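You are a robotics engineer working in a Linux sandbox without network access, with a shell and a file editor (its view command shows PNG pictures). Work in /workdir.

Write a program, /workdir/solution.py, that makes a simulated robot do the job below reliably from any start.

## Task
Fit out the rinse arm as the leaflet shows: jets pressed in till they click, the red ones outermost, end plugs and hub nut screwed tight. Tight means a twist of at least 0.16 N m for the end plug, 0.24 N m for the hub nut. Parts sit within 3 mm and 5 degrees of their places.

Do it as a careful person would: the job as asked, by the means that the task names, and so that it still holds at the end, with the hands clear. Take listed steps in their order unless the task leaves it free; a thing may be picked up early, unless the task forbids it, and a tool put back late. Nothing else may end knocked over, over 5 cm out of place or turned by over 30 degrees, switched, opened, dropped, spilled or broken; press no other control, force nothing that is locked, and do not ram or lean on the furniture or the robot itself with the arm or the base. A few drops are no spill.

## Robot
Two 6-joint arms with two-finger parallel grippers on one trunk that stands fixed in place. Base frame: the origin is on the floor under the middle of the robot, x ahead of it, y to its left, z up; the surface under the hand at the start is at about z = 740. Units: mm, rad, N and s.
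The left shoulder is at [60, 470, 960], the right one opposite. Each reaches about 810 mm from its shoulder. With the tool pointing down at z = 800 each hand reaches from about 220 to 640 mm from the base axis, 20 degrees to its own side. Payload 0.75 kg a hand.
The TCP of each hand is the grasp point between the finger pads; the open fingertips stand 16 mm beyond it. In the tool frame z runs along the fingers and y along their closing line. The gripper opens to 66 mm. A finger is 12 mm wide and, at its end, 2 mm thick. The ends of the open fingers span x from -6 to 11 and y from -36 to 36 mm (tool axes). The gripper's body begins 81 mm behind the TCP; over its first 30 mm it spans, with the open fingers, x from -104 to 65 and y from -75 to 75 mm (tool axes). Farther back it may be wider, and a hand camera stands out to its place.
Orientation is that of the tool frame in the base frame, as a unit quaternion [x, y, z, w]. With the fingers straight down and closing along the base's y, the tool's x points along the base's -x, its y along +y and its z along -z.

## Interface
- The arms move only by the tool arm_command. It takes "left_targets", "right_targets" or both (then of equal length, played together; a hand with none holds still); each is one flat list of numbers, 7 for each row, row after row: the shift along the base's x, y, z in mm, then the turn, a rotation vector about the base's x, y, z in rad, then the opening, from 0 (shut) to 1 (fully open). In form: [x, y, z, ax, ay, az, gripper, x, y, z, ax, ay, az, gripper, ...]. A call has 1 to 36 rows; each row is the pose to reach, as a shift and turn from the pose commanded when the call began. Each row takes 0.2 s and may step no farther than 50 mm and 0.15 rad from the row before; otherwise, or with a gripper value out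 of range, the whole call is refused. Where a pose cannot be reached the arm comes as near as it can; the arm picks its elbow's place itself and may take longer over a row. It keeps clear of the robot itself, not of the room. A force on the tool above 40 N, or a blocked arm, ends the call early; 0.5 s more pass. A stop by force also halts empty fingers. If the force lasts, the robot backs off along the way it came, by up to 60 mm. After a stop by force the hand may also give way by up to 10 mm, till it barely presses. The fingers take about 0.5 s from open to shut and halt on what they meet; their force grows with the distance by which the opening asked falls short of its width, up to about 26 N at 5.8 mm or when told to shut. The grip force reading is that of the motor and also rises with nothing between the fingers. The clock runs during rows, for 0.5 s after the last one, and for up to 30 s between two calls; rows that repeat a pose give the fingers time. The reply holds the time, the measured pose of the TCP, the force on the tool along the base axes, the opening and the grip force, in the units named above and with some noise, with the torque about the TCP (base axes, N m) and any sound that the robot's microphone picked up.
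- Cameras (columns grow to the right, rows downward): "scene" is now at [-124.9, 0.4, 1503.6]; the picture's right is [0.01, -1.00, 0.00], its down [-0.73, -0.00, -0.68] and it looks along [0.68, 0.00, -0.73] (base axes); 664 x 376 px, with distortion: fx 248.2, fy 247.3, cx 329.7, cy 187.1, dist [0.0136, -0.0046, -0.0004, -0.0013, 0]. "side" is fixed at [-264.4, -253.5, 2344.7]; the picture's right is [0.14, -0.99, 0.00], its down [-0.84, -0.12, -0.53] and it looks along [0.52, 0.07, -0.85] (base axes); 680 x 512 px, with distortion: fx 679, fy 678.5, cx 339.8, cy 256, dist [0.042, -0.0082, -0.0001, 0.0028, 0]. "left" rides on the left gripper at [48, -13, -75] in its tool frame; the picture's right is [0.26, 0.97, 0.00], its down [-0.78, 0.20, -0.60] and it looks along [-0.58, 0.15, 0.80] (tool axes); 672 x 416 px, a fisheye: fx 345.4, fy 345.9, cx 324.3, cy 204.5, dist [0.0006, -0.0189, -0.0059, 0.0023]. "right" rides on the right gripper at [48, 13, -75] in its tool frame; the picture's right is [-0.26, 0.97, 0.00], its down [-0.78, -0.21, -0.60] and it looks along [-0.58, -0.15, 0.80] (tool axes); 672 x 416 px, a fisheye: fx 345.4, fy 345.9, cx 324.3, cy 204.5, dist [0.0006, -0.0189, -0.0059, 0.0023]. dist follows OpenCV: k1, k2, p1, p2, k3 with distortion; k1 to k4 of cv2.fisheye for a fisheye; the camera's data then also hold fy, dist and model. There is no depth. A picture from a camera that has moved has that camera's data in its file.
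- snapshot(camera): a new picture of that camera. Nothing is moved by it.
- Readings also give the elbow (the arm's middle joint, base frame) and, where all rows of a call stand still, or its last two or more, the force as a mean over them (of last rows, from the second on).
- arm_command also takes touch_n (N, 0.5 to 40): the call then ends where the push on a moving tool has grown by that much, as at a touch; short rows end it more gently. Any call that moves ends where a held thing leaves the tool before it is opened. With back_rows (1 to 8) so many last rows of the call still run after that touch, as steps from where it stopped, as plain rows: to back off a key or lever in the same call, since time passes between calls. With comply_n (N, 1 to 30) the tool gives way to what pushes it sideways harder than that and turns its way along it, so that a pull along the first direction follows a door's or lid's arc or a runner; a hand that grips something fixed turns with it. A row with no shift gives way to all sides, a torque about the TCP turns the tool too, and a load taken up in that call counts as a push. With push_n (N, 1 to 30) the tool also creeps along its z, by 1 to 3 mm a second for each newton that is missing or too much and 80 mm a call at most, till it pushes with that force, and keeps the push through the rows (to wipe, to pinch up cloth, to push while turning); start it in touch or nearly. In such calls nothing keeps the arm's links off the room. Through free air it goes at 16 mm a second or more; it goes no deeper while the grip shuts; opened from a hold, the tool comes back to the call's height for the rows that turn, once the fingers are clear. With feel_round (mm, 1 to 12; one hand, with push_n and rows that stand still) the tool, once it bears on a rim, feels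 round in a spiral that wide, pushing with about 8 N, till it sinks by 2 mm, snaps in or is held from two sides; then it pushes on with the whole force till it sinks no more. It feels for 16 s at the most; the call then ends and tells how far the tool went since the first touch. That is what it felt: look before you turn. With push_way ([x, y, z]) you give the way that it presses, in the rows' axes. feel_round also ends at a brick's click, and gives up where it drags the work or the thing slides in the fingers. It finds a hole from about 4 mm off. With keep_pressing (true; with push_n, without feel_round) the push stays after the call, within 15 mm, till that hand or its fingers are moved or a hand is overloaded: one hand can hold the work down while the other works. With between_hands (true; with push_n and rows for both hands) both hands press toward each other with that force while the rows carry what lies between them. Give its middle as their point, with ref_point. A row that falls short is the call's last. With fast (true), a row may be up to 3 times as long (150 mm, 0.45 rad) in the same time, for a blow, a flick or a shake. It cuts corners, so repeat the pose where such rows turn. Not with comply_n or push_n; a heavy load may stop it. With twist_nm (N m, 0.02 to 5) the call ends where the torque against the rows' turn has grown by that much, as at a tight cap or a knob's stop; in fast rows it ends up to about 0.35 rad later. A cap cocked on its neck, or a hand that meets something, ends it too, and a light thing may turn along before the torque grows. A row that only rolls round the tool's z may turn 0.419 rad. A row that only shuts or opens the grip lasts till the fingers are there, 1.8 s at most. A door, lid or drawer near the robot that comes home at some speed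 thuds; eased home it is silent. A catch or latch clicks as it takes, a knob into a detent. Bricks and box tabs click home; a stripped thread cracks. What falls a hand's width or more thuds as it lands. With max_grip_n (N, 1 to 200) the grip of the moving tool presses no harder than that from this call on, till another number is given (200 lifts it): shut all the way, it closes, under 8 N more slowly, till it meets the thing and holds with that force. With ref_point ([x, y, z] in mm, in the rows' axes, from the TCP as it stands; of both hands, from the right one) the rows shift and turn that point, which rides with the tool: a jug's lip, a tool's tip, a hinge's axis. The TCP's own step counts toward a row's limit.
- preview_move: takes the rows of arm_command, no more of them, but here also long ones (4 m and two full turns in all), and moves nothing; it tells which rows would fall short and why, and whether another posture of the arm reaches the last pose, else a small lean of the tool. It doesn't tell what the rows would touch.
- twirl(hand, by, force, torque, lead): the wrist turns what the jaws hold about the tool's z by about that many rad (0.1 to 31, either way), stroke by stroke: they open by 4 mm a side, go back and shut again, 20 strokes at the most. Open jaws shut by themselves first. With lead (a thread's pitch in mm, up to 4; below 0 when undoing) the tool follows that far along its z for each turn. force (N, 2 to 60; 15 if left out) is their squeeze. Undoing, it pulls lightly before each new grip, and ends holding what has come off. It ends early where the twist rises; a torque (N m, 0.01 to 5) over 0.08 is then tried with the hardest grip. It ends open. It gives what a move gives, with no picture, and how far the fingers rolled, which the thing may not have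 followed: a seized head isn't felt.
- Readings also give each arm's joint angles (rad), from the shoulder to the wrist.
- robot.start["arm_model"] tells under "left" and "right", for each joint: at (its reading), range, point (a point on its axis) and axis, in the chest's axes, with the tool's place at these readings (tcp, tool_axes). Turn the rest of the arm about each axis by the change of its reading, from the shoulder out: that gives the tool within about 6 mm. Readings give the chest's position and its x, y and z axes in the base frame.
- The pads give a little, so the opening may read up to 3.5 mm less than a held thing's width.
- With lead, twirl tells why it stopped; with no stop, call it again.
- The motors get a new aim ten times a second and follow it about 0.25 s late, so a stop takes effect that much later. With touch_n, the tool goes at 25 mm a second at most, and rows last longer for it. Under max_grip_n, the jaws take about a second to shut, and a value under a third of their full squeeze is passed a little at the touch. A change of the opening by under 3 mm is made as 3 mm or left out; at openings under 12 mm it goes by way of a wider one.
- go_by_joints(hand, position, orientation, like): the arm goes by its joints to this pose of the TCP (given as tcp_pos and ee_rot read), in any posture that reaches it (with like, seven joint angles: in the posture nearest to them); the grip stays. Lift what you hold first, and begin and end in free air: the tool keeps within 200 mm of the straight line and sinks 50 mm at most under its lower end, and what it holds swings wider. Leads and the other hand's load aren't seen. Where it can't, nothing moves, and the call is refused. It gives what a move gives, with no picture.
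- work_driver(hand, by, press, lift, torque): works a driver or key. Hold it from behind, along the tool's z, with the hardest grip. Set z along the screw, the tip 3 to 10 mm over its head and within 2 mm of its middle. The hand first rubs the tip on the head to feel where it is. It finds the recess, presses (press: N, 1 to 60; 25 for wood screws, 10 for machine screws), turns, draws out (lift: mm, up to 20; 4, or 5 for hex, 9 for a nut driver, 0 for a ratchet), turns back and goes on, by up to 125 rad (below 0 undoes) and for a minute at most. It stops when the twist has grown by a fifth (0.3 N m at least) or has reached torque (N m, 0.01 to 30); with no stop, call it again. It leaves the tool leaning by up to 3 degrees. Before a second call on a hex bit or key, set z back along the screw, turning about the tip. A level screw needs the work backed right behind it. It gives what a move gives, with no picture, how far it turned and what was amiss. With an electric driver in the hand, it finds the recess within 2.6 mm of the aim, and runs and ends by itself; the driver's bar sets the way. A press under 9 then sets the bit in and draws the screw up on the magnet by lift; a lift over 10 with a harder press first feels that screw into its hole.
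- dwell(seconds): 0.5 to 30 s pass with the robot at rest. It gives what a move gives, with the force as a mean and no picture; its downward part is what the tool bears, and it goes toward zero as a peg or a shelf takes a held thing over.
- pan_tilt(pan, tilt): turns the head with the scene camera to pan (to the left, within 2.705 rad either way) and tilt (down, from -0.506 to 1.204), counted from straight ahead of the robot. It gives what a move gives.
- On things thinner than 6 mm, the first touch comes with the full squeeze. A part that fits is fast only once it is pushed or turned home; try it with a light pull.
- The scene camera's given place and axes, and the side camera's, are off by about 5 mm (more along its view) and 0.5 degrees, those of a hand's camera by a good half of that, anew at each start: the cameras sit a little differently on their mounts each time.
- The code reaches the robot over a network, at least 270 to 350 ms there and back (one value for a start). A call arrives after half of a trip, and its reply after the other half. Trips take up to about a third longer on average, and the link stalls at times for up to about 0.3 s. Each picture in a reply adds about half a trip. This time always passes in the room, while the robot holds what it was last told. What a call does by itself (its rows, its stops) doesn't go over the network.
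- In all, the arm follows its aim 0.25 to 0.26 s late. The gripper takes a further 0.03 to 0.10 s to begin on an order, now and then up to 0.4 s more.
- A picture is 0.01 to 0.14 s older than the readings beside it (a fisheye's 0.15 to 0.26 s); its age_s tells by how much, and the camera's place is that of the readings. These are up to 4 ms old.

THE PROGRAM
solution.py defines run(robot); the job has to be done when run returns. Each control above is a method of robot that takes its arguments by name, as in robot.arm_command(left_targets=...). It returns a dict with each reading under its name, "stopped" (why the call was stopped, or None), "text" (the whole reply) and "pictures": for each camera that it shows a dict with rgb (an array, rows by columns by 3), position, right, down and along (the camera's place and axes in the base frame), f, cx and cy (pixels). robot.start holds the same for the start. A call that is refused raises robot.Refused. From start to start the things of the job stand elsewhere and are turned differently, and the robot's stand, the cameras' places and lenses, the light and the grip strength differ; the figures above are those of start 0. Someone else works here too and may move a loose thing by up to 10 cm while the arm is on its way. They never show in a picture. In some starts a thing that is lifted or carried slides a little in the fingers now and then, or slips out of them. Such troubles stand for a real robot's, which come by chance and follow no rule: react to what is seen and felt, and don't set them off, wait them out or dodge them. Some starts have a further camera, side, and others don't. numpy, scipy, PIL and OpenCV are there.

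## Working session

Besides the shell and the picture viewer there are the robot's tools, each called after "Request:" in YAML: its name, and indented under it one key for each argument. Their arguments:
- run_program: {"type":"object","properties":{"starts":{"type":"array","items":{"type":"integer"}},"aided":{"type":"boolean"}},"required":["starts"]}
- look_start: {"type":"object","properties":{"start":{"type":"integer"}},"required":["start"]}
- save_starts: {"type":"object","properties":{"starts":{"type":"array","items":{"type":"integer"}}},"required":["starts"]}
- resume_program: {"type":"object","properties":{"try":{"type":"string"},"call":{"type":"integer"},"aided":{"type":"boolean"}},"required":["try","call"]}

Start 0 reads:
t: 0.0
left_tcp_pos: [349.5, 44.5, 1002.1]
left_ee_rot: [0.002, 1.0, 0.008, -0.005]
left_force: [0.8, 0.4, 0.8]
left_ft_torque: [0.06, 0.05, -0.02]
left_finger_gap: 66.1
left_finger_force: 0.0
left_joint angles: [0.974, 0.607, 0.0, 0.866, 0.0, 1.688, 0.969]
left_elbow: [184.1, 287.9, 1172.0]
right_tcp_pos: [348.0, -230.9, 1050.6]
right_ee_rot: [-0.002, 1.0, -0.005, -0.006]
right_force: [-0.5, 0.2, 0.0]
right_ft_torque: [0.0, 0.04, 0.0]
right_finger_gap: 66.1
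right_finger_force: 0.1
right_joint angles: [0.693, 0.059, 0.0, 1.529, 0.0, 1.567, 0.689]
right_elbow: [119.9, -421.0, 1255.9]
chest position: [-0.0, -0.0, 960.0]
chest axes: [[1.0, 0.0004, 0.0], [-0.0004, 1.0, 0.0], [0.0, 0.0, 1.0]]
head pan, tilt: [0.005, 0.82]
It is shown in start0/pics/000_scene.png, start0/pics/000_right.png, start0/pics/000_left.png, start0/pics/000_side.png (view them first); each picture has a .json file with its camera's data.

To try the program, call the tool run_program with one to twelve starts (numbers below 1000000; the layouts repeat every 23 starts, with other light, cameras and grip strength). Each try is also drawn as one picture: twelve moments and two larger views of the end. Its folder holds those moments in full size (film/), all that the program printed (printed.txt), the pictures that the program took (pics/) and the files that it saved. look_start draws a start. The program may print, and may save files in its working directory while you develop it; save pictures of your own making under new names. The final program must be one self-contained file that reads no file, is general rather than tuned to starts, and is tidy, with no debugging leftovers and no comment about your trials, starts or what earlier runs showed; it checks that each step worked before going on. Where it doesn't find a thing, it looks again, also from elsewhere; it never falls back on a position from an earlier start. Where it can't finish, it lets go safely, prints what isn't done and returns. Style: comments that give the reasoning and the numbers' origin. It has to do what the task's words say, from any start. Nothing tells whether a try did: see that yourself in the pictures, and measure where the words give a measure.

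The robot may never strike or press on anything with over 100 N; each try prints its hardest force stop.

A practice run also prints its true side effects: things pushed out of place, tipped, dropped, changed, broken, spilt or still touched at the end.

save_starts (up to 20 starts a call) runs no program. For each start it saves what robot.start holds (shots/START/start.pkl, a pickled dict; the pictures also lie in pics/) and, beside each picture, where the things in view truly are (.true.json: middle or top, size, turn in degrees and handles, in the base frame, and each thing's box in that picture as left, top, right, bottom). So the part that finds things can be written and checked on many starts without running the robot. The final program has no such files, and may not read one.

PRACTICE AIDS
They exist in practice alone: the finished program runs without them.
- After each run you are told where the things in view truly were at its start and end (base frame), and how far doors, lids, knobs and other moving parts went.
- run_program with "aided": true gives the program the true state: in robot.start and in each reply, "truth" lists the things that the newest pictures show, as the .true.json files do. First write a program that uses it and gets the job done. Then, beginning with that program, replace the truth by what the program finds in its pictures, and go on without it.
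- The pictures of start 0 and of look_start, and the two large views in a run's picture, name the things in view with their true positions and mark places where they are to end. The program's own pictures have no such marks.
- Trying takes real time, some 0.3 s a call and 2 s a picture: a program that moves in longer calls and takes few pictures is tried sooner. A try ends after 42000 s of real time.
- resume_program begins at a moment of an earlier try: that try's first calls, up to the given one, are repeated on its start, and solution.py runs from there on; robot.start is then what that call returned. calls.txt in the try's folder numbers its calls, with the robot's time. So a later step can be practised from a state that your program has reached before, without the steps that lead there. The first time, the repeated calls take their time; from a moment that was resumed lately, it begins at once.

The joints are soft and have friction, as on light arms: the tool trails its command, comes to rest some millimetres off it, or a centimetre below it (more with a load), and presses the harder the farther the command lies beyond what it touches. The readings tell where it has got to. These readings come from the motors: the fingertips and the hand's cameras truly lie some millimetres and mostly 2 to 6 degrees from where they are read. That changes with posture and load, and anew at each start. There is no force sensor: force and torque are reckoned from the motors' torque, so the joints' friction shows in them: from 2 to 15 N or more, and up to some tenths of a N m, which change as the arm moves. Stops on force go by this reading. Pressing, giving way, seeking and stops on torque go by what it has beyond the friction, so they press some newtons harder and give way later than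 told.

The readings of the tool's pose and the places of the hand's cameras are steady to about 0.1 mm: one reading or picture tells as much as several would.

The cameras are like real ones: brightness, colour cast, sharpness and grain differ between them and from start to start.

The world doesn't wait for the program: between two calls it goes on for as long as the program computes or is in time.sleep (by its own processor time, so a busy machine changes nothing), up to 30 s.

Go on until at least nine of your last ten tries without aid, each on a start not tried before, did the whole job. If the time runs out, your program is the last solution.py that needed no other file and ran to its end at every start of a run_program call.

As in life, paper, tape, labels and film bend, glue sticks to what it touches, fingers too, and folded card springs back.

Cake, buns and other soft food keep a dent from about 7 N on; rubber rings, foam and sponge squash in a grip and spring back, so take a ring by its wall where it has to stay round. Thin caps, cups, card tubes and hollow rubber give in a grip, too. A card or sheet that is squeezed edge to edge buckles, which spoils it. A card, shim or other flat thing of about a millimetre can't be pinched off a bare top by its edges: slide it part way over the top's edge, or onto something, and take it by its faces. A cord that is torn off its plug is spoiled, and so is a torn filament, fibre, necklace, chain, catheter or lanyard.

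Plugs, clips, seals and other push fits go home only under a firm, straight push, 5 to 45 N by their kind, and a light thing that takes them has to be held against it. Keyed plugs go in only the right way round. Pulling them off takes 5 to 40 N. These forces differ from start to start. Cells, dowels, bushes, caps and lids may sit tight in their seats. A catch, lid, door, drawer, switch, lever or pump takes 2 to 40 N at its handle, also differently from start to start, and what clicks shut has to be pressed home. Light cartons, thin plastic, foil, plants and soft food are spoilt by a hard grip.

```bash
cd /workdir; ls -laR . | head -50; cat start0/pics/*.json; nproc; python3 -c "import cv2, scipy, numpy; print(cv2.__version__, scipy.__version__, numpy.__version__)"; pip list 2>/dev/null
```

```text
.:
total 16
drwxr-xr-x  4 agent agent 4096 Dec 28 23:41 .
drwxr-xr-x 22 root  root  4096 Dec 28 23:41 ..
drwxr-xr-x  2 agent agent 4096 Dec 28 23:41 pics
drwxr-xr-x  3 agent agent 4096 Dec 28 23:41 start0

./pics:
total 8
drwxr-xr-x 2 agent agent 4096 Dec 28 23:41 .
drwxr-xr-x 4 agent agent 4096 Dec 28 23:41 ..

./start0:
total 12
drwxr-xr-x 3 agent agent 4096 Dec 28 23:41 .
drwxr-xr-x 4 agent agent 4096 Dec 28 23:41 ..
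drwxr-xr-x 2 agent agent 4096 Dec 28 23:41 pics

./start0/pics:
total 1484
drwxr-xr-x 2 agent agent   4096 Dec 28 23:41 .
drwxr-xr-x 3 agent agent   4096 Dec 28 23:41 ..
-rw-r--r-- 1 agent agent    270 Jan  1  1970 000_left.json
-rw-r--r-- 1 agent agent 377630 Jan  1  1970 000_left.png
-rw-r--r-- 1 agent agent    275 Jan  1  1970 000_right.json
-rw-r--r-- 1 agent agent 324119 Jan  1  1970 000_right.png
-rw-r--r-- 1 agent agent    272 Jan  1  1970 000_scene.json
-rw-r--r-- 1 agent agent 297227 Jan  1  1970 000_scene.png
-rw-r--r-- 1 agent agent    274 Jan  1  1970 000_side.json
-rw-r--r-- 1 agent agent 486973 Jan  1  1970 000_side.png
{"position": [300.5, 32.2, 1076.9], "right": [-0.251, 0.9679, 0.0179], "down": [0.7827, 0.1919, 0.5921], "along": [0.5696, 0.1626, -0.8057], "f": 345.4, "cx": 324.3, "cy": 204.5, "fy": 345.9, "dist": [0.0006, -0.0189, -0.0059, 0.0023], "model": "fisheye", "age_s": 0.23}{"position": [300.2, -217.6, 1125.9], "right": [0.2543, 0.967, -0.0125], "down": [0.7831, -0.1983, 0.5894], "along": [0.5675, -0.1596, -0.8077], "f": 345.4, "cx": 324.3, "cy": 204.5, "fy": 345.9, "dist": [0.0006, -0.0189, -0.0059, 0.0023], "model": "fisheye", "age_s": 0.222}{"position": [-124.9, 0.4, 1503.6], "right": [0.0051, -1.0, 0.0], "down": [-0.7311, -0.0037, -0.6823], "along": [0.6823, 0.0035, -0.7311], "f": 248.2, "cx": 329.7, "cy": 187.1, "fy": 247.3, "dist": [0.0136, -0.0046, -0.0004, -0.0013, 0], "model": "radial", "age_s": 0.081}{"position": [-264.4, -253.5, 2344.7], "right": [0.1388, -0.9903, 0.0], "down": [-0.8418, -0.1179, -0.5268], "along": [0.5217, 0.0731, -0.85], "f": 679.0, "cx": 339.8, "cy": 256.0, "fy": 678.5, "dist": [0.042, -0.0082, -0.0001, 0.0028, 0], "model": "radial", "age_s": 0.099}2
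4.12.0 1.16.1 2.3.5
```

View /workdir/start0/pics/000_scene.png

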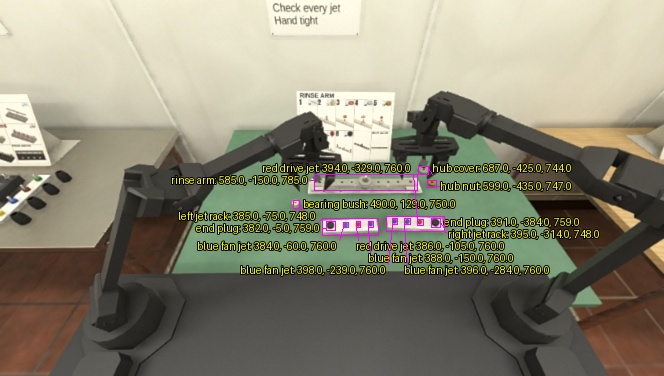

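View /workdir/start0/pics/000_right.png

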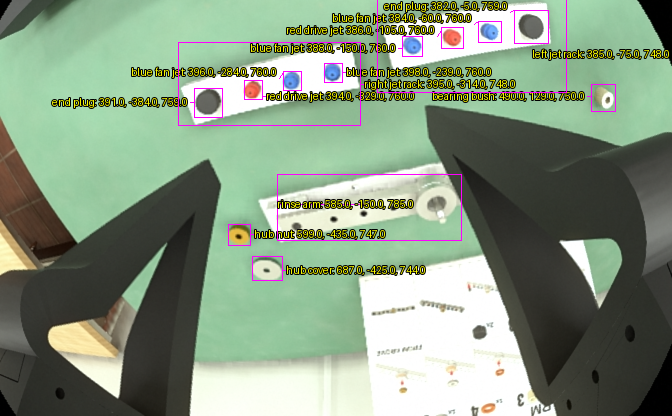

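View /workdir/start0/pics/000_left.png

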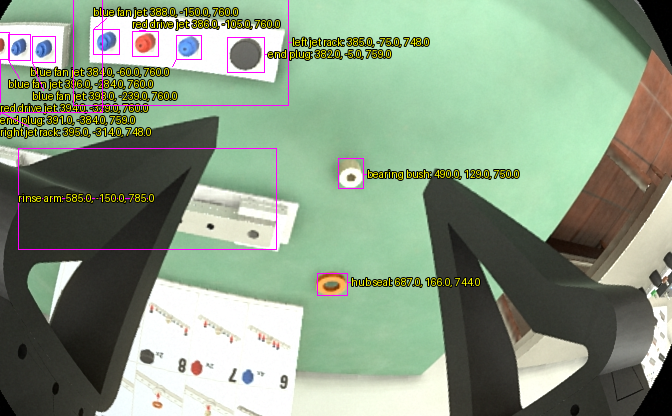

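View /workdir/start0/pics/000_side.png

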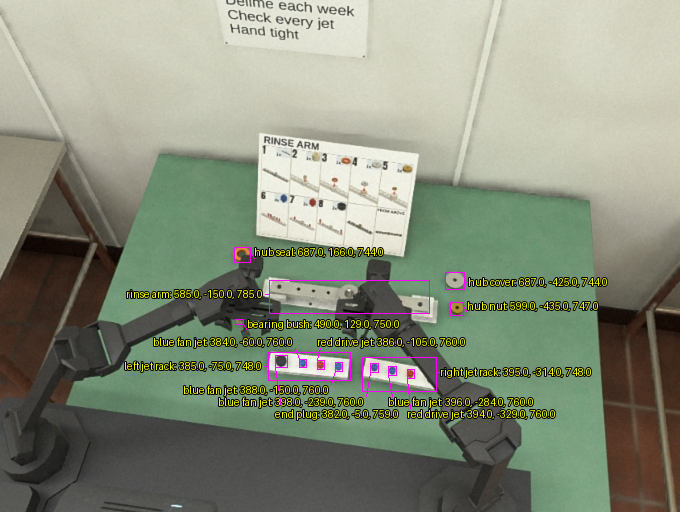

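Request:
save_starts:
  starts: [0,1,2,3,4,5,6,7,8,9,10,11]

```text
shots/0: start.pkl, pics/000_scene.true.json, pics/000_right.true.json, pics/000_left.true.json, pics/000_side.true.json
shots/1: start.pkl, pics/000_scene.true.json, pics/000_right.true.json, pics/000_left.true.json
shots/2: start.pkl, pics/000_scene.true.json, pics/000_right.true.json, pics/000_left.true.json, pics/000_side.true.json
shots/3: start.pkl, pics/000_scene.true.json, pics/000_right.true.json, pics/000_left.true.json, pics/000_side.true.json
shots/4: start.pkl, pics/000_scene.true.json, pics/000_right.true.json, pics/000_left.true.json, pics/000_side.true.json
shots/5: start.pkl, pics/000_scene.true.json, pics/000_right.true.json, pics/000_left.true.json, pics/000_side.true.json
shots/6: start.pkl, pics/000_scene.true.json, pics/000_right.true.json, pics/000_left.true.json
shots/7: start.pkl, pics/000_scene.true.json, pics/000_right.true.json, pics/000_left.true.json, pics/000_side.true.json
shots/8: start.pkl, pics/000_scene.true.json, pics/000_right.true.json, pics/000_left.true.json, pics/000_side.true.json
shots/9: start.pkl, pics/000_scene.true.json, pics/000_right.true.json, pics/000_left.true.json, pics/000_side.true.json
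shots/10: start.pkl, pics/000_scene.true.json, pics/000_right.true.json, pics/000_left.true.json, pics/000_side.true.json
shots/11: start.pkl, pics/000_scene.true.json, pics/000_right.true.json, pics/000_left.true.json, pics/000_side.true.json
```

```bash
cd /workdir; ls -R shots/0; cat shots/0/pics/000_scene.true.json; echo; cat shots/0/pics/000_right.true.json; python3 -c "
import pickle
d=pickle.load(open('shots/0/start.pkl','rb'))
for k,v in d.items():
    if k!='pictures': print(k,':',v)
for k,v in d['pictures'].items():
    print(k,{a:(b if a!='rgb' else b.shape) for a,b in v.items()})
"
```

```text
shots/0:
pics
start.pkl

shots/0/pics:
000_left.json
000_left.png
000_left.true.json
000_right.json
000_right.png
000_right.true.json
000_scene.json
000_scene.png
000_scene.true.json
000_side.json
000_side.png
000_side.true.json
{"time_s": 0.0, "things": [{"name": "bearing bush", "centre": [490.0, 129.0, 750.0], "size": [25.0, 25.0, 20.0], "yaw": -87.0, "tilt": 0, "foot_top_z": [740.0, 760.0], "box": [293, 200, 299, 208]}, {"name": "hub seal", "centre": [687.0, 166.0, 744.0], "size": [44.0, 44.0, 9.0], "yaw": -125.0, "tilt": 0, "foot_top_z": [740.0, 749.0]}, {"name": "hub cover", "centre": [687.0, -425.0, 744.0], "size": [50.0, 50.0, 8.0], "yaw": -95.0, "tilt": 0, "foot_top_z": [740.0, 748.0], "box": [418, 166, 428, 174]}, {"name": "red drive jet", "centre": [386.0, -105.0, 760.0], "size": [18.0, 18.0, 25.0], "yaw": -88.0, "tilt": 0, "foot_top_z": [748.0, 773.0], "box": [356, 221, 360, 227]}, {"name": "blue fan jet", "centre": [384.0, -60.0, 760.0], "size": [18.0, 18.0, 25.0], "yaw": -88.0, "tilt": 0, "foot_top_z": [748.0, 773.0], "box": [343, 222, 348, 227]}, {"name": "blue fan jet", "centre": [388.0, -150.0, 760.0], "size": [18.0, 18.0, 25.0], "yaw": -88.0, "tilt":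 0, "foot_top_z": [748.0, 773.0], "box": [368, 221, 373, 227]}, {"name": "blue fan jet", "centre": [396.0, -284.0, 760.0], "size": [18.0, 18.0, 25.0], "yaw": -93.0, "tilt": 0, "foot_top_z": [748.0, 773.0], "box": [404, 218, 410, 224]}, {"name": "blue fan jet", "centre": [398.0, -239.0, 760.0], "size": [18.0, 18.0, 25.0], "yaw": -93.0, "tilt": 0, "foot_top_z": [748.0, 773.0], "box": [392, 218, 397, 224]}, {"name": "red drive jet", "centre": [394.0, -329.0, 760.0], "size": [18.0, 18.0, 25.0], "yaw": -93.0, "tilt": 0, "foot_top_z": [748.0, 773.0], "box": [417, 219, 423, 225]}, {"name": "end plug", "centre": [382.0, -5.0, 759.0], "size": [28.0, 28.0, 22.0], "yaw": -88.0, "tilt": 0, "foot_top_z": [748.0, 770.0], "box": [326, 221, 335, 230]}, {"name": "end plug", "centre": [391.0, -384.0, 759.0], "size": [28.0, 28.0, 22.0], "yaw": -93.0, "tilt": 0, "foot_top_z": [748.0, 770.0], "box": [431, 218, 440, 227]}, {"name": "hub nut", "centre": [599.0, -435.0, 747.0], "size": [32.0, 32.0, 15.0], "yaw": -127.0, "tilt": 0, "foot_top_z": [740.0, 755.0], "box": [427, 180, 436, 187]}, {"name": "left jet rack", "centre": [385.0, -75.0, 748.0], "size": [200.0, 50.0, 16.0], "yaw": -88.0, "tilt": 0, "foot_top_z": [740.0, 756.0], "box": [322, 218, 378, 235]}, {"name": "right jet rack", "centre": [395.0, -314.0, 748.0], "size": [200.0, 50.0, 16.0], "yaw": -93.0, "tilt": 0, "foot_top_z": [740.0, 756.0], "box": [386, 216, 444, 231]}, {"name": "rinse arm", "centre": [585.0, -150.0, 785.0], "size": [420.0, 54.0, 62.0], "yaw": -90.0, "tilt": 0, "foot_top_z": [754.0, 816.0], "box": [314, 174, 417, 190]}]}
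{"time_s": 0.0, "things": [{"name": "bearing bush", "centre": [490.0, 129.0, 750.0], "size": [25.0, 25.0, 20.0], "yaw": -87.0, "tilt": 0, "foot_top_z": [740.0, 760.0], "box": [591, 84, 615, 111]}, {"name": "hub seal", "centre": [687.0, 166.0, 744.0], "size": [44.0, 44.0, 9.0], "yaw": -125.0, "tilt": 0, "foot_top_z": [740.0, 749.0]}, {"name": "hub cover", "centre": [687.0, -425.0, 744.0], "size": [50.0, 50.0, 8.0], "yaw": -95.0, "tilt": 0, "foot_top_z": [740.0, 748.0], "box": [252, 256, 282, 280]}, {"name": "red drive jet", "centre": [386.0, -105.0, 760.0], "size": [18.0, 18.0, 25.0], "yaw": -88.0, "tilt": 0, "foot_top_z": [748.0, 773.0], "box": [441, 27, 463, 48]}, {"name": "blue fan jet", "centre": [384.0, -60.0, 760.0], "size": [18.0, 18.0, 25.0], "yaw": -88.0, "tilt": 0, "foot_top_z": [748.0, 773.0], "box": [478, 21, 501, 42]}, {"name": "blue fan jet", "centre": [388.0, -150.0, 760.0], "size": [18.0, 18.0, 25.0], "yaw": -88.0, "tilt": 0, "foot_top_z": [748.0, 773.0], "box": [402, 36, 422, 56]}, {"name": "blue fan jet", "centre": [396.0, -284.0, 760.0], "size": [18.0, 18.0, 25.0], "yaw": -93.0, "tilt": 0, "foot_top_z": [748.0, 773.0], "box": [283, 71, 301, 90]}, {"name": "blue fan jet", "centre": [398.0, -239.0, 760.0], "size": [18.0, 18.0, 25.0], "yaw": -93.0, "tilt": 0, "foot_top_z": [748.0, 773.0], "box": [324, 63, 342, 82]}, {"name": "red drive jet", "centre": [394.0, -329.0, 760.0], "size": [18.0, 18.0, 25.0], "yaw": -93.0, "tilt": 0, "foot_top_z": [748.0, 773.0], "box": [244, 80, 262, 99]}, {"name": "end plug", "centre": [382.0, -5.0, 759.0], "size": [28.0, 28.0, 22.0], "yaw": -88.0, "tilt": 0, "foot_top_z": [748.0, 770.0], "box": [514, 10, 548, 43]}, {"name": "end plug", "centre": [391.0, -384.0, 759.0], "size": [28.0, 28.0, 22.0], "yaw": -93.0, "tilt": 0, "foot_top_z":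 [748.0, 770.0], "box": [194, 88, 222, 117]}, {"name": "hub nut", "centre": [599.0, -435.0, 747.0], "size": [32.0, 32.0, 15.0], "yaw": -127.0, "tilt": 0, "foot_top_z": [740.0, 755.0], "box": [228, 224, 250, 245]}, {"name": "left jet rack", "centre": [385.0, -75.0, 748.0], "size": [200.0, 50.0, 16.0], "yaw": -88.0, "tilt": 0, "foot_top_z": [740.0, 756.0], "box": [377, -27, 566, 92]}, {"name": "right jet rack", "centre": [395.0, -314.0, 748.0], "size": [200.0, 50.0, 16.0], "yaw": -93.0, "tilt": 0, "foot_top_z": [740.0, 756.0], "box": [178, 42, 360, 125]}, {"name": "rinse arm", "centre": [585.0, -150.0, 785.0], "size": [420.0, 54.0, 62.0], "yaw": -90.0, "tilt": 0, "foot_top_z": [754.0, 816.0], "box": [277, 174, 461, 240]}]}stopped : None
text : t: 0.0
left_tcp_pos: [349.5, 44.5, 1002.1]
left_ee_rot: [0.002, 1.0, 0.008, -0.005]
left_force: [0.8, 0.4, 0.8]
left_ft_torque: [0.06, 0.05, -0.02]
left_finger_gap: 66.1
left_finger_force: 0.0
left_joint angles: [0.974, 0.607, 0.0, 0.866, 0.0, 1.688, 0.969]
left_elbow: [184.1, 287.9, 1172.0]
right_tcp_pos: [348.0, -230.9, 1050.6]
right_ee_rot: [-0.002, 1.0, -0.005, -0.006]
right_force: [-0.5, 0.2, 0.0]
right_ft_torque: [0.0, 0.04, 0.0]
right_finger_gap: 66.1
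right_finger_force: 0.1
right_joint angles: [0.693, 0.059, 0.0, 1.529, 0.0, 1.567, 0.689]
right_elbow: [119.9, -421.0, 1255.9]
chest position: [-0.0, -0.0, 960.0]
chest axes: [[1.0, 0.0004, 0.0], [-0.0004, 1.0, 0.0], [0.0, 0.0, 1.0]]
head pan, tilt: [0.005, 0.82]
t : 0.0
left_tcp_pos : [349.5, 44.5, 1002.1]
left_ee_rot : [0.002, 1.0, 0.008, -0.005]
left_force : [0.8, 0.4, 0.8]
left_ft_torque : [0.06, 0.05, -0.02]
left_finger_gap : 66.1
left_finger_force : 0.0
left_joint angles : [0.974, 0.607, 0.0, 0.866, 0.0, 1.688, 0.969]
left_elbow : [184.1, 287.9, 1172.0]
right_tcp_pos : [348.0, -230.9, 1050.6]
right_ee_rot : [-0.002, 1.0, -0.005, -0.006]
right_force : [-0.5, 0.2, 0.0]
right_ft_torque : [0.0, 0.04, 0.0]
right_finger_gap : 66.1
right_finger_force : 0.1
right_joint angles : [0.693, 0.059, 0.0, 1.529, 0.0, 1.567, 0.689]
right_elbow : [119.9, -421.0, 1255.9]
chest position : [-0.0, -0.0, 960.0]
chest axes : [[1.0, 0.0004, 0.0], [-0.0004, 1.0, 0.0], [0.0, 0.0, 1.0]]
head pan, tilt : [0.005, 0.82]
arm_model : {'left': {'at': [0.97407, 0.60685, 0.0, 0.86638, -0.00017, 1.68791, 0.96883], 'range': [[-3.05433, 3.05433], [-1.81514, 1.22173], [0.0, 0.0], [0.03491, 3.10669], [-3.05433, 3.05433], [-1.8326, 2.19911], [-3.05433, 3.05433]], 'point': [[60.0, 470.0, -48.0], [60.0, 470.0, 0.0], [60.0, 470.0, 0.0], [183.6, 288.0, 212.5], [295.5, 123.4, 232.0], [351.4, 41.0, 241.7], [350.2, 42.7, 137.0]], 'axis': [[0.0, 0.0, -1.0], [0.8272, 0.5619, 0.0], [0.0, 0.0, 0.0], [0.8272, 0.5619, 0.0], [-0.5592, 0.8233, -0.0975], [0.8272, 0.5619, 0.0002], [0.0107, -0.0162, 0.9998]], 'slides': [False, False, False, False, False, False, False], 'tcp': [349.3, 44.3, 42.0], 'tool_axes': [[-0.9999, 0.0045, 0.01], [0.0047, 0.9999, 0.0162], [-0.0099, 0.0162, -0.9998]]}, 'right': {'at': [0.69272, 0.05986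, 0.0, 1.52943, 0.00052, 1.56818, 0.68958], 'range': [[-3.05433, 3.05433], [-1.81514, 1.22173], [0.0, 0.0], [0.03491, 3.10669], [-3.05433, 3.05433], [-1.8326, 2.19911], [-3.05433, 3.05433]], 'point': [[60.0, -470.0, -48.0], [60.0, -470.0, 0.0], [60.0, -470.0, 0.0], [119.6, -420.6, 295.9], [273.4, -292.8, 292.2], [350.4, -229.0, 290.3], [349.1, -230.0, 185.6]], 'axis': [[0.0, 0.0, 1.0], [-0.6387, 0.7695, 0.0], [0.0, 0.0, 0.0], [-0.6387, 0.7695, 0.0], [0.7693, 0.6386, -0.0185], [-0.6387, 0.7695, 0.0005], [-0.0125, -0.0098, -0.9999]], 'slides': [False, False, False, False, False, False, False], 'tcp': [347.9, -230.9, 90.6], 'tool_axes': [[-0.9999, -0.0023, 0.0117], [-0.0024, 1.0, -0.0097], [-0.0117, -0.0098, -0.9999]]}}
scene {'position': array([-1.2490e+02,  4.0000e-01,  1.5036e+03]), 'right': array([ 0.0051, -1.    ,  0.    ]), 'down': array([-0.7311, -0.0037, -0.6823]), 'along': array([ 0.6823,  0.0035, -0.7311]), 'f': 248.2, 'cx': 329.7, 'cy': 187.1, 'fy': 247.3, 'dist': array([ 0.0136, -0.0046, -0.0004, -0.0013,  0.    ]), 'model': 'radial', 'age_s': 0.081, 'rgb': (376, 664, 3)}
right {'position': array([ 300.2, -217.6, 1125.9]), 'right': array([ 0.2543,  0.967 , -0.0125]), 'down': array([ 0.7831, -0.1983,  0.5894]), 'along': array([ 0.5675, -0.1596, -0.8077]), 'f': 345.4, 'cx': 324.3, 'cy': 204.5, 'fy': 345.9, 'dist': array([ 0.0006, -0.0189, -0.0059,  0.0023]), 'model': 'fisheye', 'age_s': 0.222, 'rgb': (416, 672, 3)}
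left {'position': array([ 300.5,   32.2, 1076.9]), 'right': array([-0.251 ,  0.9679,  0.0179]), 'down': array([0.7827, 0.1919, 0.5921]), 'along': array([ 0.5696,  0.1626, -0.8057]), 'f': 345.4, 'cx': 324.3, 'cy': 204.5, 'fy': 345.9, 'dist': array([ 0.0006, -0.0189, -0.0059,  0.0023]), 'model': 'fisheye', 'age_s': 0.23, 'rgb': (416, 672, 3)}
side {'position': array([-264.4, -253.5, 2344.7]), 'right': array([ 0.1388, -0.9903,  0.    ]), 'down': array([-0.8418, -0.1179, -0.5268]), 'along': array([ 0.5217,  0.0731, -0.85  ]), 'f': 679.0, 'cx': 339.8, 'cy': 256.0, 'fy': 678.5, 'dist': array([ 0.042 , -0.0082, -0.0001,  0.0028,  0.    ]), 'model': 'radial', 'age_s': 0.099, 'rgb': (512, 680, 3)}
```

Request:
save_starts:
  starts: [12,13,14,15,16,17,18,19,20,21,22]

```text
shots/12: start.pkl, pics/000_scene.true.json, pics/000_right.true.json, pics/000_left.true.json, pics/000_side.true.json
shots/13: start.pkl, pics/000_scene.true.json, pics/000_right.true.json, pics/000_left.true.json, pics/000_side.true.json
shots/14: start.pkl, pics/000_scene.true.json, pics/000_right.true.json, pics/000_left.true.json, pics/000_side.true.json
shots/15: start.pkl, pics/000_scene.true.json, pics/000_right.true.json, pics/000_left.true.json
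shots/16: start.pkl, pics/000_scene.true.json, pics/000_right.true.json, pics/000_left.true.json, pics/000_side.true.json
shots/17: start.pkl, pics/000_scene.true.json, pics/000_right.true.json, pics/000_left.true.json, pics/000_side.true.json
shots/18: start.pkl, pics/000_scene.true.json, pics/000_right.true.json, pics/000_left.true.json
shots/19: start.pkl, pics/000_scene.true.json, pics/000_right.true.json, pics/000_left.true.json, pics/000_side.true.json
shots/20: start.pkl, pics/000_scene.true.json, pics/000_right.true.json, pics/000_left.true.json
shots/21: start.pkl, pics/000_scene.true.json, pics/000_right.true.json, pics/000_left.true.json, pics/000_side.true.json
shots/22: start.pkl, pics/000_scene.true.json, pics/000_right.true.json, pics/000_left.true.json, pics/000_side.true.json
```

```bash
cd /workdir; python3 -c "
import json,glob,pickle
for s in range(23):
    seen={}
    for f in glob.glob(f'shots/{s}/pics/*.true.json'):
        for t in json.load(open(f))['things']:
            seen[(t['name'],tuple(t['centre']))]=t
    d=pickle.load(open(f'shots/{s}/start.pkl','rb'))
    print('==',s,d['left_tcp_pos'],d['right_tcp_pos'],d['chest position'],d['head pan, tilt'],d['chest axes'][0])
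    for k,t in sorted(seen.items()):
        print('   ',t['name'],t['centre'],t['size'],t['yaw'],t['foot_top_z'])
" > truths.txt; head -64 truths.txt; grep == truths.txt; grep "rinse arm" truths.txt
```

```text
== 0 [349.5, 44.5, 1002.1] [348.0, -230.9, 1050.6] [-0.0, -0.0, 960.0] [0.005, 0.82] [1.0, 0.0004, 0.0]
    bearing bush [490.0, 129.0, 750.0] [25.0, 25.0, 20.0] -87.0 [740.0, 760.0]
    blue fan jet [384.0, -60.0, 760.0] [18.0, 18.0, 25.0] -88.0 [748.0, 773.0]
    blue fan jet [388.0, -150.0, 760.0] [18.0, 18.0, 25.0] -88.0 [748.0, 773.0]
    blue fan jet [396.0, -284.0, 760.0] [18.0, 18.0, 25.0] -93.0 [748.0, 773.0]
    blue fan jet [398.0, -239.0, 760.0] [18.0, 18.0, 25.0] -93.0 [748.0, 773.0]
    end plug [382.0, -5.0, 759.0] [28.0, 28.0, 22.0] -88.0 [748.0, 770.0]
    end plug [391.0, -384.0, 759.0] [28.0, 28.0, 22.0] -93.0 [748.0, 770.0]
    hub cover [687.0, -425.0, 744.0] [50.0, 50.0, 8.0] -95.0 [740.0, 748.0]
    hub nut [599.0, -435.0, 747.0] [32.0, 32.0, 15.0] -127.0 [740.0, 755.0]
    hub seal [687.0, 166.0, 744.0] [44.0, 44.0, 9.0] -125.0 [740.0, 749.0]
    left jet rack [385.0, -75.0, 748.0] [200.0, 50.0, 16.0] -88.0 [740.0, 756.0]
    red drive jet [386.0, -105.0, 760.0] [18.0, 18.0, 25.0] -88.0 [748.0, 773.0]
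    red drive jet [394.0, -329.0, 760.0] [18.0, 18.0, 25.0] -93.0 [748.0, 773.0]
    right jet rack [395.0, -314.0, 748.0] [200.0, 50.0, 16.0] -93.0 [740.0, 756.0]
    rinse arm [585.0, -150.0, 785.0] [420.0, 54.0, 62.0] -90.0 [754.0, 816.0]
== 1 [339.8, 94.6, 967.6] [339.1, -244.4, 1090.3] [-0.0, -0.1, 960.1] [-0.38, 0.785] [1.0, 0.0004, 0.0]
    bearing bush [556.0, 140.0, 750.0] [25.0, 25.0, 20.0] -81.0 [740.0, 760.0]
    blue fan jet [403.0, -145.0, 760.0] [18.0, 18.0, 25.0] -109.0 [748.0, 773.0]
    blue fan jet [412.0, -264.0, 760.0] [18.0, 18.0, 25.0] -66.0 [748.0, 773.0]
    blue fan jet [431.0, -305.0, 760.0] [18.0, 18.0, 25.0] -66.0 [748.0, 773.0]
    blue fan jet [432.0, -59.0, 760.0] [18.0, 18.0, 25.0] -109.0 [748.0, 773.0]
    end plug [449.0, -7.0, 759.0] [28.0, 28.0, 22.0] -109.0 [748.0, 770.0]
    end plug [472.0, -396.0, 759.0] [28.0, 28.0, 22.0] -66.0 [748.0, 770.0]
    hub cover [686.0, -492.0, 744.0] [50.0, 50.0, 8.0] -103.0 [740.0, 748.0]
    hub nut [514.0, -485.0, 747.0] [32.0, 32.0, 15.0] -126.0 [740.0, 755.0]
    hub seal [651.0, 155.0, 744.0] [44.0, 44.0, 9.0] -73.0 [740.0, 749.0]
    left jet rack [427.0, -74.0, 748.0] [200.0, 50.0, 16.0] -109.0 [740.0, 756.0]
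    red drive jet [417.0, -102.0, 760.0] [18.0, 18.0, 25.0] -109.0 [748.0, 773.0]
    red drive jet [449.0, -346.0, 760.0] [18.0, 18.0, 25.0] -66.0 [748.0, 773.0]
    right jet rack [443.0, -332.0, 748.0] [200.0, 50.0, 16.0] -66.0 [740.0, 756.0]
    rinse arm [585.0, -150.0, 785.0] [420.0, 54.0, 62.0] -90.0 [754.0, 816.0]
== 2 [263.9, 118.7, 1079.1] [269.7, -102.8, 1082.3] [0.0, 0.0, 959.9] [-0.086, 0.916] [1.0, 0.0, 0.0]
    bearing bush [533.0, 206.0, 750.0] [25.0, 25.0, 20.0] -106.0 [740.0, 760.0]
    blue fan jet [416.0, -301.0, 760.0] [18.0, 18.0, 25.0] -95.0 [748.0, 773.0]
    blue fan jet [420.0, -257.0, 760.0] [18.0, 18.0, 25.0] -95.0 [748.0, 773.0]
    blue fan jet [431.0, 60.0, 760.0] [18.0, 18.0, 25.0] -79.0 [748.0, 773.0]
    blue fan jet [449.0, -28.0, 760.0] [18.0, 18.0, 25.0] -79.0 [748.0, 773.0]
    end plug [406.0, -401.0, 759.0] [28.0, 28.0, 22.0] -95.0 [748.0, 770.0]
    end plug [420.0, 114.0, 759.0] [28.0, 28.0, 22.0] -79.0 [748.0, 770.0]
    hub cover [664.0, -420.0, 744.0] [50.0, 50.0, 8.0] -59.0 [740.0, 748.0]
    hub nut [494.0, -395.0, 747.0] [32.0, 32.0, 15.0] -56.0 [740.0, 755.0]
    hub seal [626.0, 136.0, 744.0] [44.0, 44.0, 9.0] -61.0 [740.0, 749.0]
    left jet rack [434.0, 45.0, 748.0] [200.0, 50.0, 16.0] -79.0 [740.0, 756.0]
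    red drive jet [411.0, -346.0, 760.0] [18.0, 18.0, 25.0] -95.0 [748.0, 773.0]
    red drive jet [440.0, 16.0, 760.0] [18.0, 18.0, 25.0] -79.0 [748.0, 773.0]
    right jet rack [413.0, -331.0, 748.0] [200.0, 50.0, 16.0] -95.0 [740.0, 756.0]
== 3 [333.7, 114.0, 1035.8] [364.9, -201.5, 1016.1] [0.1, -0.1, 960.1] [-0.374, 0.946] [1.0, 0.0, 0.0]
    bearing bush [476.0, 101.0, 750.0] [25.0, 25.0, 20.0] -57.0 [740.0, 760.0]
    blue fan jet [318.0, -142.0, 760.0] [18.0, 18.0, 25.0] -78.0 [748.0, 773.0]
    blue fan jet [328.0, -186.0, 760.0] [18.0, 18.0, 25.0] -78.0 [748.0, 773.0]
    blue fan jet [408.0, -32.0, 760.0] [18.0, 18.0, 25.0] -90.0 [748.0, 773.0]
    blue fan jet [408.0, 58.0, 760.0] [18.0, 18.0, 25.0] -90.0 [748.0, 773.0]
    end plug [348.0, -284.0, 759.0] [28.0, 28.0, 22.0] -78.0 [748.0, 770.0]
    end plug [408.0, 113.0, 759.0] [28.0, 28.0, 22.0] -90.0 [748.0, 770.0]
    hub cover [695.0, -463.0, 744.0] [50.0, 50.0, 8.0] -66.0 [740.0, 748.0]
    hub nut [474.0, -397.0, 747.0] [32.0, 32.0, 15.0] -71.0 [740.0, 755.0]
    hub seal [560.0, 155.0, 744.0] [44.0, 44.0, 9.0] -123.0 [740.0, 749.0]
    left jet rack [408.0, 43.0, 748.0] [200.0, 50.0, 16.0] -90.0 [740.0, 756.0]
    red drive jet [337.0, -230.0, 760.0] [18.0, 18.0, 25.0] -78.0 [748.0, 773.0]
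    red drive jet [408.0, 13.0, 760.0] [18.0, 18.0, 25.0] -90.0 [748.0, 773.0]
    right jet rack [334.0, -216.0, 748.0] [200.0, 50.0, 16.0] -78.0 [740.0, 756.0]
    rinse arm [585.0, -150.0, 785.0] [420.0, 54.0, 62.0] -90.0 [754.0, 816.0]
== 4 [328.0, 130.3, 989.8] [370.2, -192.4, 1003.2] [0.3, 0.3, 960.0] [-0.396, 0.995] [1.0, 0.0, 0.0]
== 0 [349.5, 44.5, 1002.1] [348.0, -230.9, 1050.6] [-0.0, -0.0, 960.0] [0.005, 0.82] [1.0, 0.0004, 0.0]
== 1 [339.8, 94.6, 967.6] [339.1, -244.4, 1090.3] [-0.0, -0.1, 960.1] [-0.38, 0.785] [1.0, 0.0004, 0.0]
== 2 [263.9, 118.7, 1079.1] [269.7, -102.8, 1082.3] [0.0, 0.0, 959.9] [-0.086, 0.916] [1.0, 0.0, 0.0]
== 3 [333.7, 114.0, 1035.8] [364.9, -201.5, 1016.1] [0.1, -0.1, 960.1] [-0.374, 0.946] [1.0, 0.0, 0.0]
== 4 [328.0, 130.3, 989.8] [370.2, -192.4, 1003.2] [0.3, 0.3, 960.0] [-0.396, 0.995] [1.0, 0.0, 0.0]
== 5 [345.7, 66.5, 967.5] [338.5, -244.7, 1037.5] [0.0, 0.1, 960.0] [-0.164, 0.951] [1.0, 0.0004, 0.0]
== 6 [331.7, 121.4, 1053.2] [311.8, -165.7, 1091.5] [-0.1, -0.0, 960.1] [0.133, 0.862] [1.0, 0.0004, 0.0]
== 7 [330.2, 125.7, 1018.0] [404.8, -274.8, 1002.3] [0.1, -0.1, 960.0] [-0.138, 0.845] [1.0, 0.0, 0.0]
== 8 [270.7, 100.5, 1056.1] [258.9, -128.2, 1087.9] [-0.1, 0.1, 959.9] [-0.019, 0.731] [1.0, 0.0, 0.0]
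== 9 [341.6, 87.1, 967.7] [311.8, -166.2, 1079.4] [-0.1, -0.1, 960.0] [0.003, 0.991] [1.0, 0.0004, 0.0]
== 10 [342.3, 84.8, 1038.7] [321.3, -146.2, 1051.3] [0.1, -0.0, 960.0] [-0.473, 0.831] [1.0, 0.0, 0.0]
== 11 [277.2, 80.2, 1057.8] [345.9, -234.0, 1035.0] [-0.2, 0.0, 960.0] [-0.045, 0.84] [1.0, 0.0004, 0.0]
== 12 [275.1, 87.2, 1066.7] [363.6, -204.1, 1031.9] [-0.1, 0.1, 960.0] [0.08, 1.065] [1.0, 0.0, 0.0]
== 13 [348.6, 54.0, 1020.3] [358.7, -297.1, 997.1] [-0.0, 0.1, 959.9] [-0.265, 0.859] [1.0, 0.0, 0.0]
== 14 [348.4, 52.3, 1006.4] [410.4, -239.8, 1026.9] [0.1, -0.0, 960.0] [-0.295, 1.018] [1.0, 0.0, 0.0]
== 15 [340.0, 92.6, 1014.6] [375.7, -180.1, 994.5] [0.1, -0.0, 960.0] [-0.199, 1.012] [1.0, 0.0, 0.0]
== 16 [276.7, 82.5, 1064.2] [346.9, -232.8, 1085.5] [-0.1, 0.0, 960.0] [-0.215, 0.705] [1.0, 0.0004, 0.0]
== 17 [343.5, 78.9, 968.3] [305.3, -177.1, 1088.8] [0.1, -0.0, 960.0] [-0.424, 0.716] [1.0, 0.0004, 0.0]
== 18 [384.0, 162.3, 968.5] [322.9, -142.7, 1045.0] [-0.1, 0.1, 959.9] [-0.271, 0.981] [1.0, 0.0, 0.0]
== 19 [336.0, 107.2, 1045.1] [367.7, -196.9, 1005.2] [0.1, -0.2, 960.0] [0.049, 0.883] [1.0, 0.0, 0.0]
== 20 [272.5, 96.8, 1066.9] [309.7, -169.4, 1070.7] [-0.1, 0.1, 959.9] [-0.283, 0.728] [1.0, 0.0, 0.0]
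== 21 [336.7, 105.0, 999.2] [310.9, -168.0, 1078.1] [0.0, 0.0, 960.1] [0.148, 0.923] [1.0, 0.0004, 0.0]
== 22 [328.0, 130.6, 1020.6] [317.2, -153.5, 1026.4] [0.2, -0.1, 960.0] [-0.22, 0.848] [1.0, 0.0, 0.0]
    rinse arm [585.0, -150.0, 785.0] [420.0, 54.0, 62.0] -90.0 [754.0, 816.0]
    rinse arm [585.0, -150.0, 785.0] [420.0, 54.0, 62.0] -90.0 [754.0, 816.0]
    rinse arm [585.0, -150.0, 785.0] [420.0, 54.0, 62.0] -90.0 [754.0, 816.0]
    rinse arm [585.0, -150.0, 785.0] [420.0, 54.0, 62.0] -90.0 [754.0, 816.0]
    rinse arm [585.0, -150.0, 785.0] [420.0, 54.0, 62.0] -90.0 [754.0, 816.0]
    rinse arm [585.0, -150.0, 785.0] [420.0, 54.0, 62.0] -90.0 [754.0, 816.0]
    rinse arm [585.0, -150.0, 785.0] [420.0, 54.0, 62.0] -90.0 [754.0, 816.0]
    rinse arm [585.0, -150.0, 785.0] [420.0, 54.0, 62.0] -90.0 [754.0, 816.0]
    rinse arm [585.0, -150.0, 785.0] [420.0, 54.0, 62.0] -90.0 [754.0, 816.0]
    rinse arm [585.0, -150.0, 785.0] [420.0, 54.0, 62.0] -90.0 [754.0, 816.0]
    rinse arm [585.0, -150.0, 785.0] [420.0, 54.0, 62.0] -90.0 [754.0, 816.0]
    rinse arm [585.0, -150.0, 785.0] [420.0, 54.0, 62.0] -90.0 [754.0, 816.0]
    rinse arm [585.0, -150.0, 785.0] [420.0, 54.0, 62.0] -90.0 [754.0, 816.0]
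    rinse arm [585.0, -150.0, 785.0] [420.0, 54.0, 62.0] -90.0 [754.0, 816.0]
    rinse arm [585.0, -150.0, 785.0] [420.0, 54.0, 62.0] -90.0 [754.0, 816.0]
    rinse arm [585.0, -150.0, 785.0] [420.0, 54.0, 62.0] -90.0 [754.0, 816.0]
    rinse arm [585.0, -150.0, 785.0] [420.0, 54.0, 62.0] -90.0 [754.0, 816.0]
    rinse arm [585.0, -150.0, 785.0] [420.0, 54.0, 62.0] -90.0 [754.0, 816.0]
    rinse arm [585.0, -150.0, 785.0] [420.0, 54.0, 62.0] -90.0 [754.0, 816.0]
    rinse arm [585.0, -150.0, 785.0] [420.0, 54.0, 62.0] -90.0 [754.0, 816.0]
    rinse arm [585.0, -150.0, 785.0] [420.0, 54.0, 62.0] -90.0 [754.0, 816.0]
```

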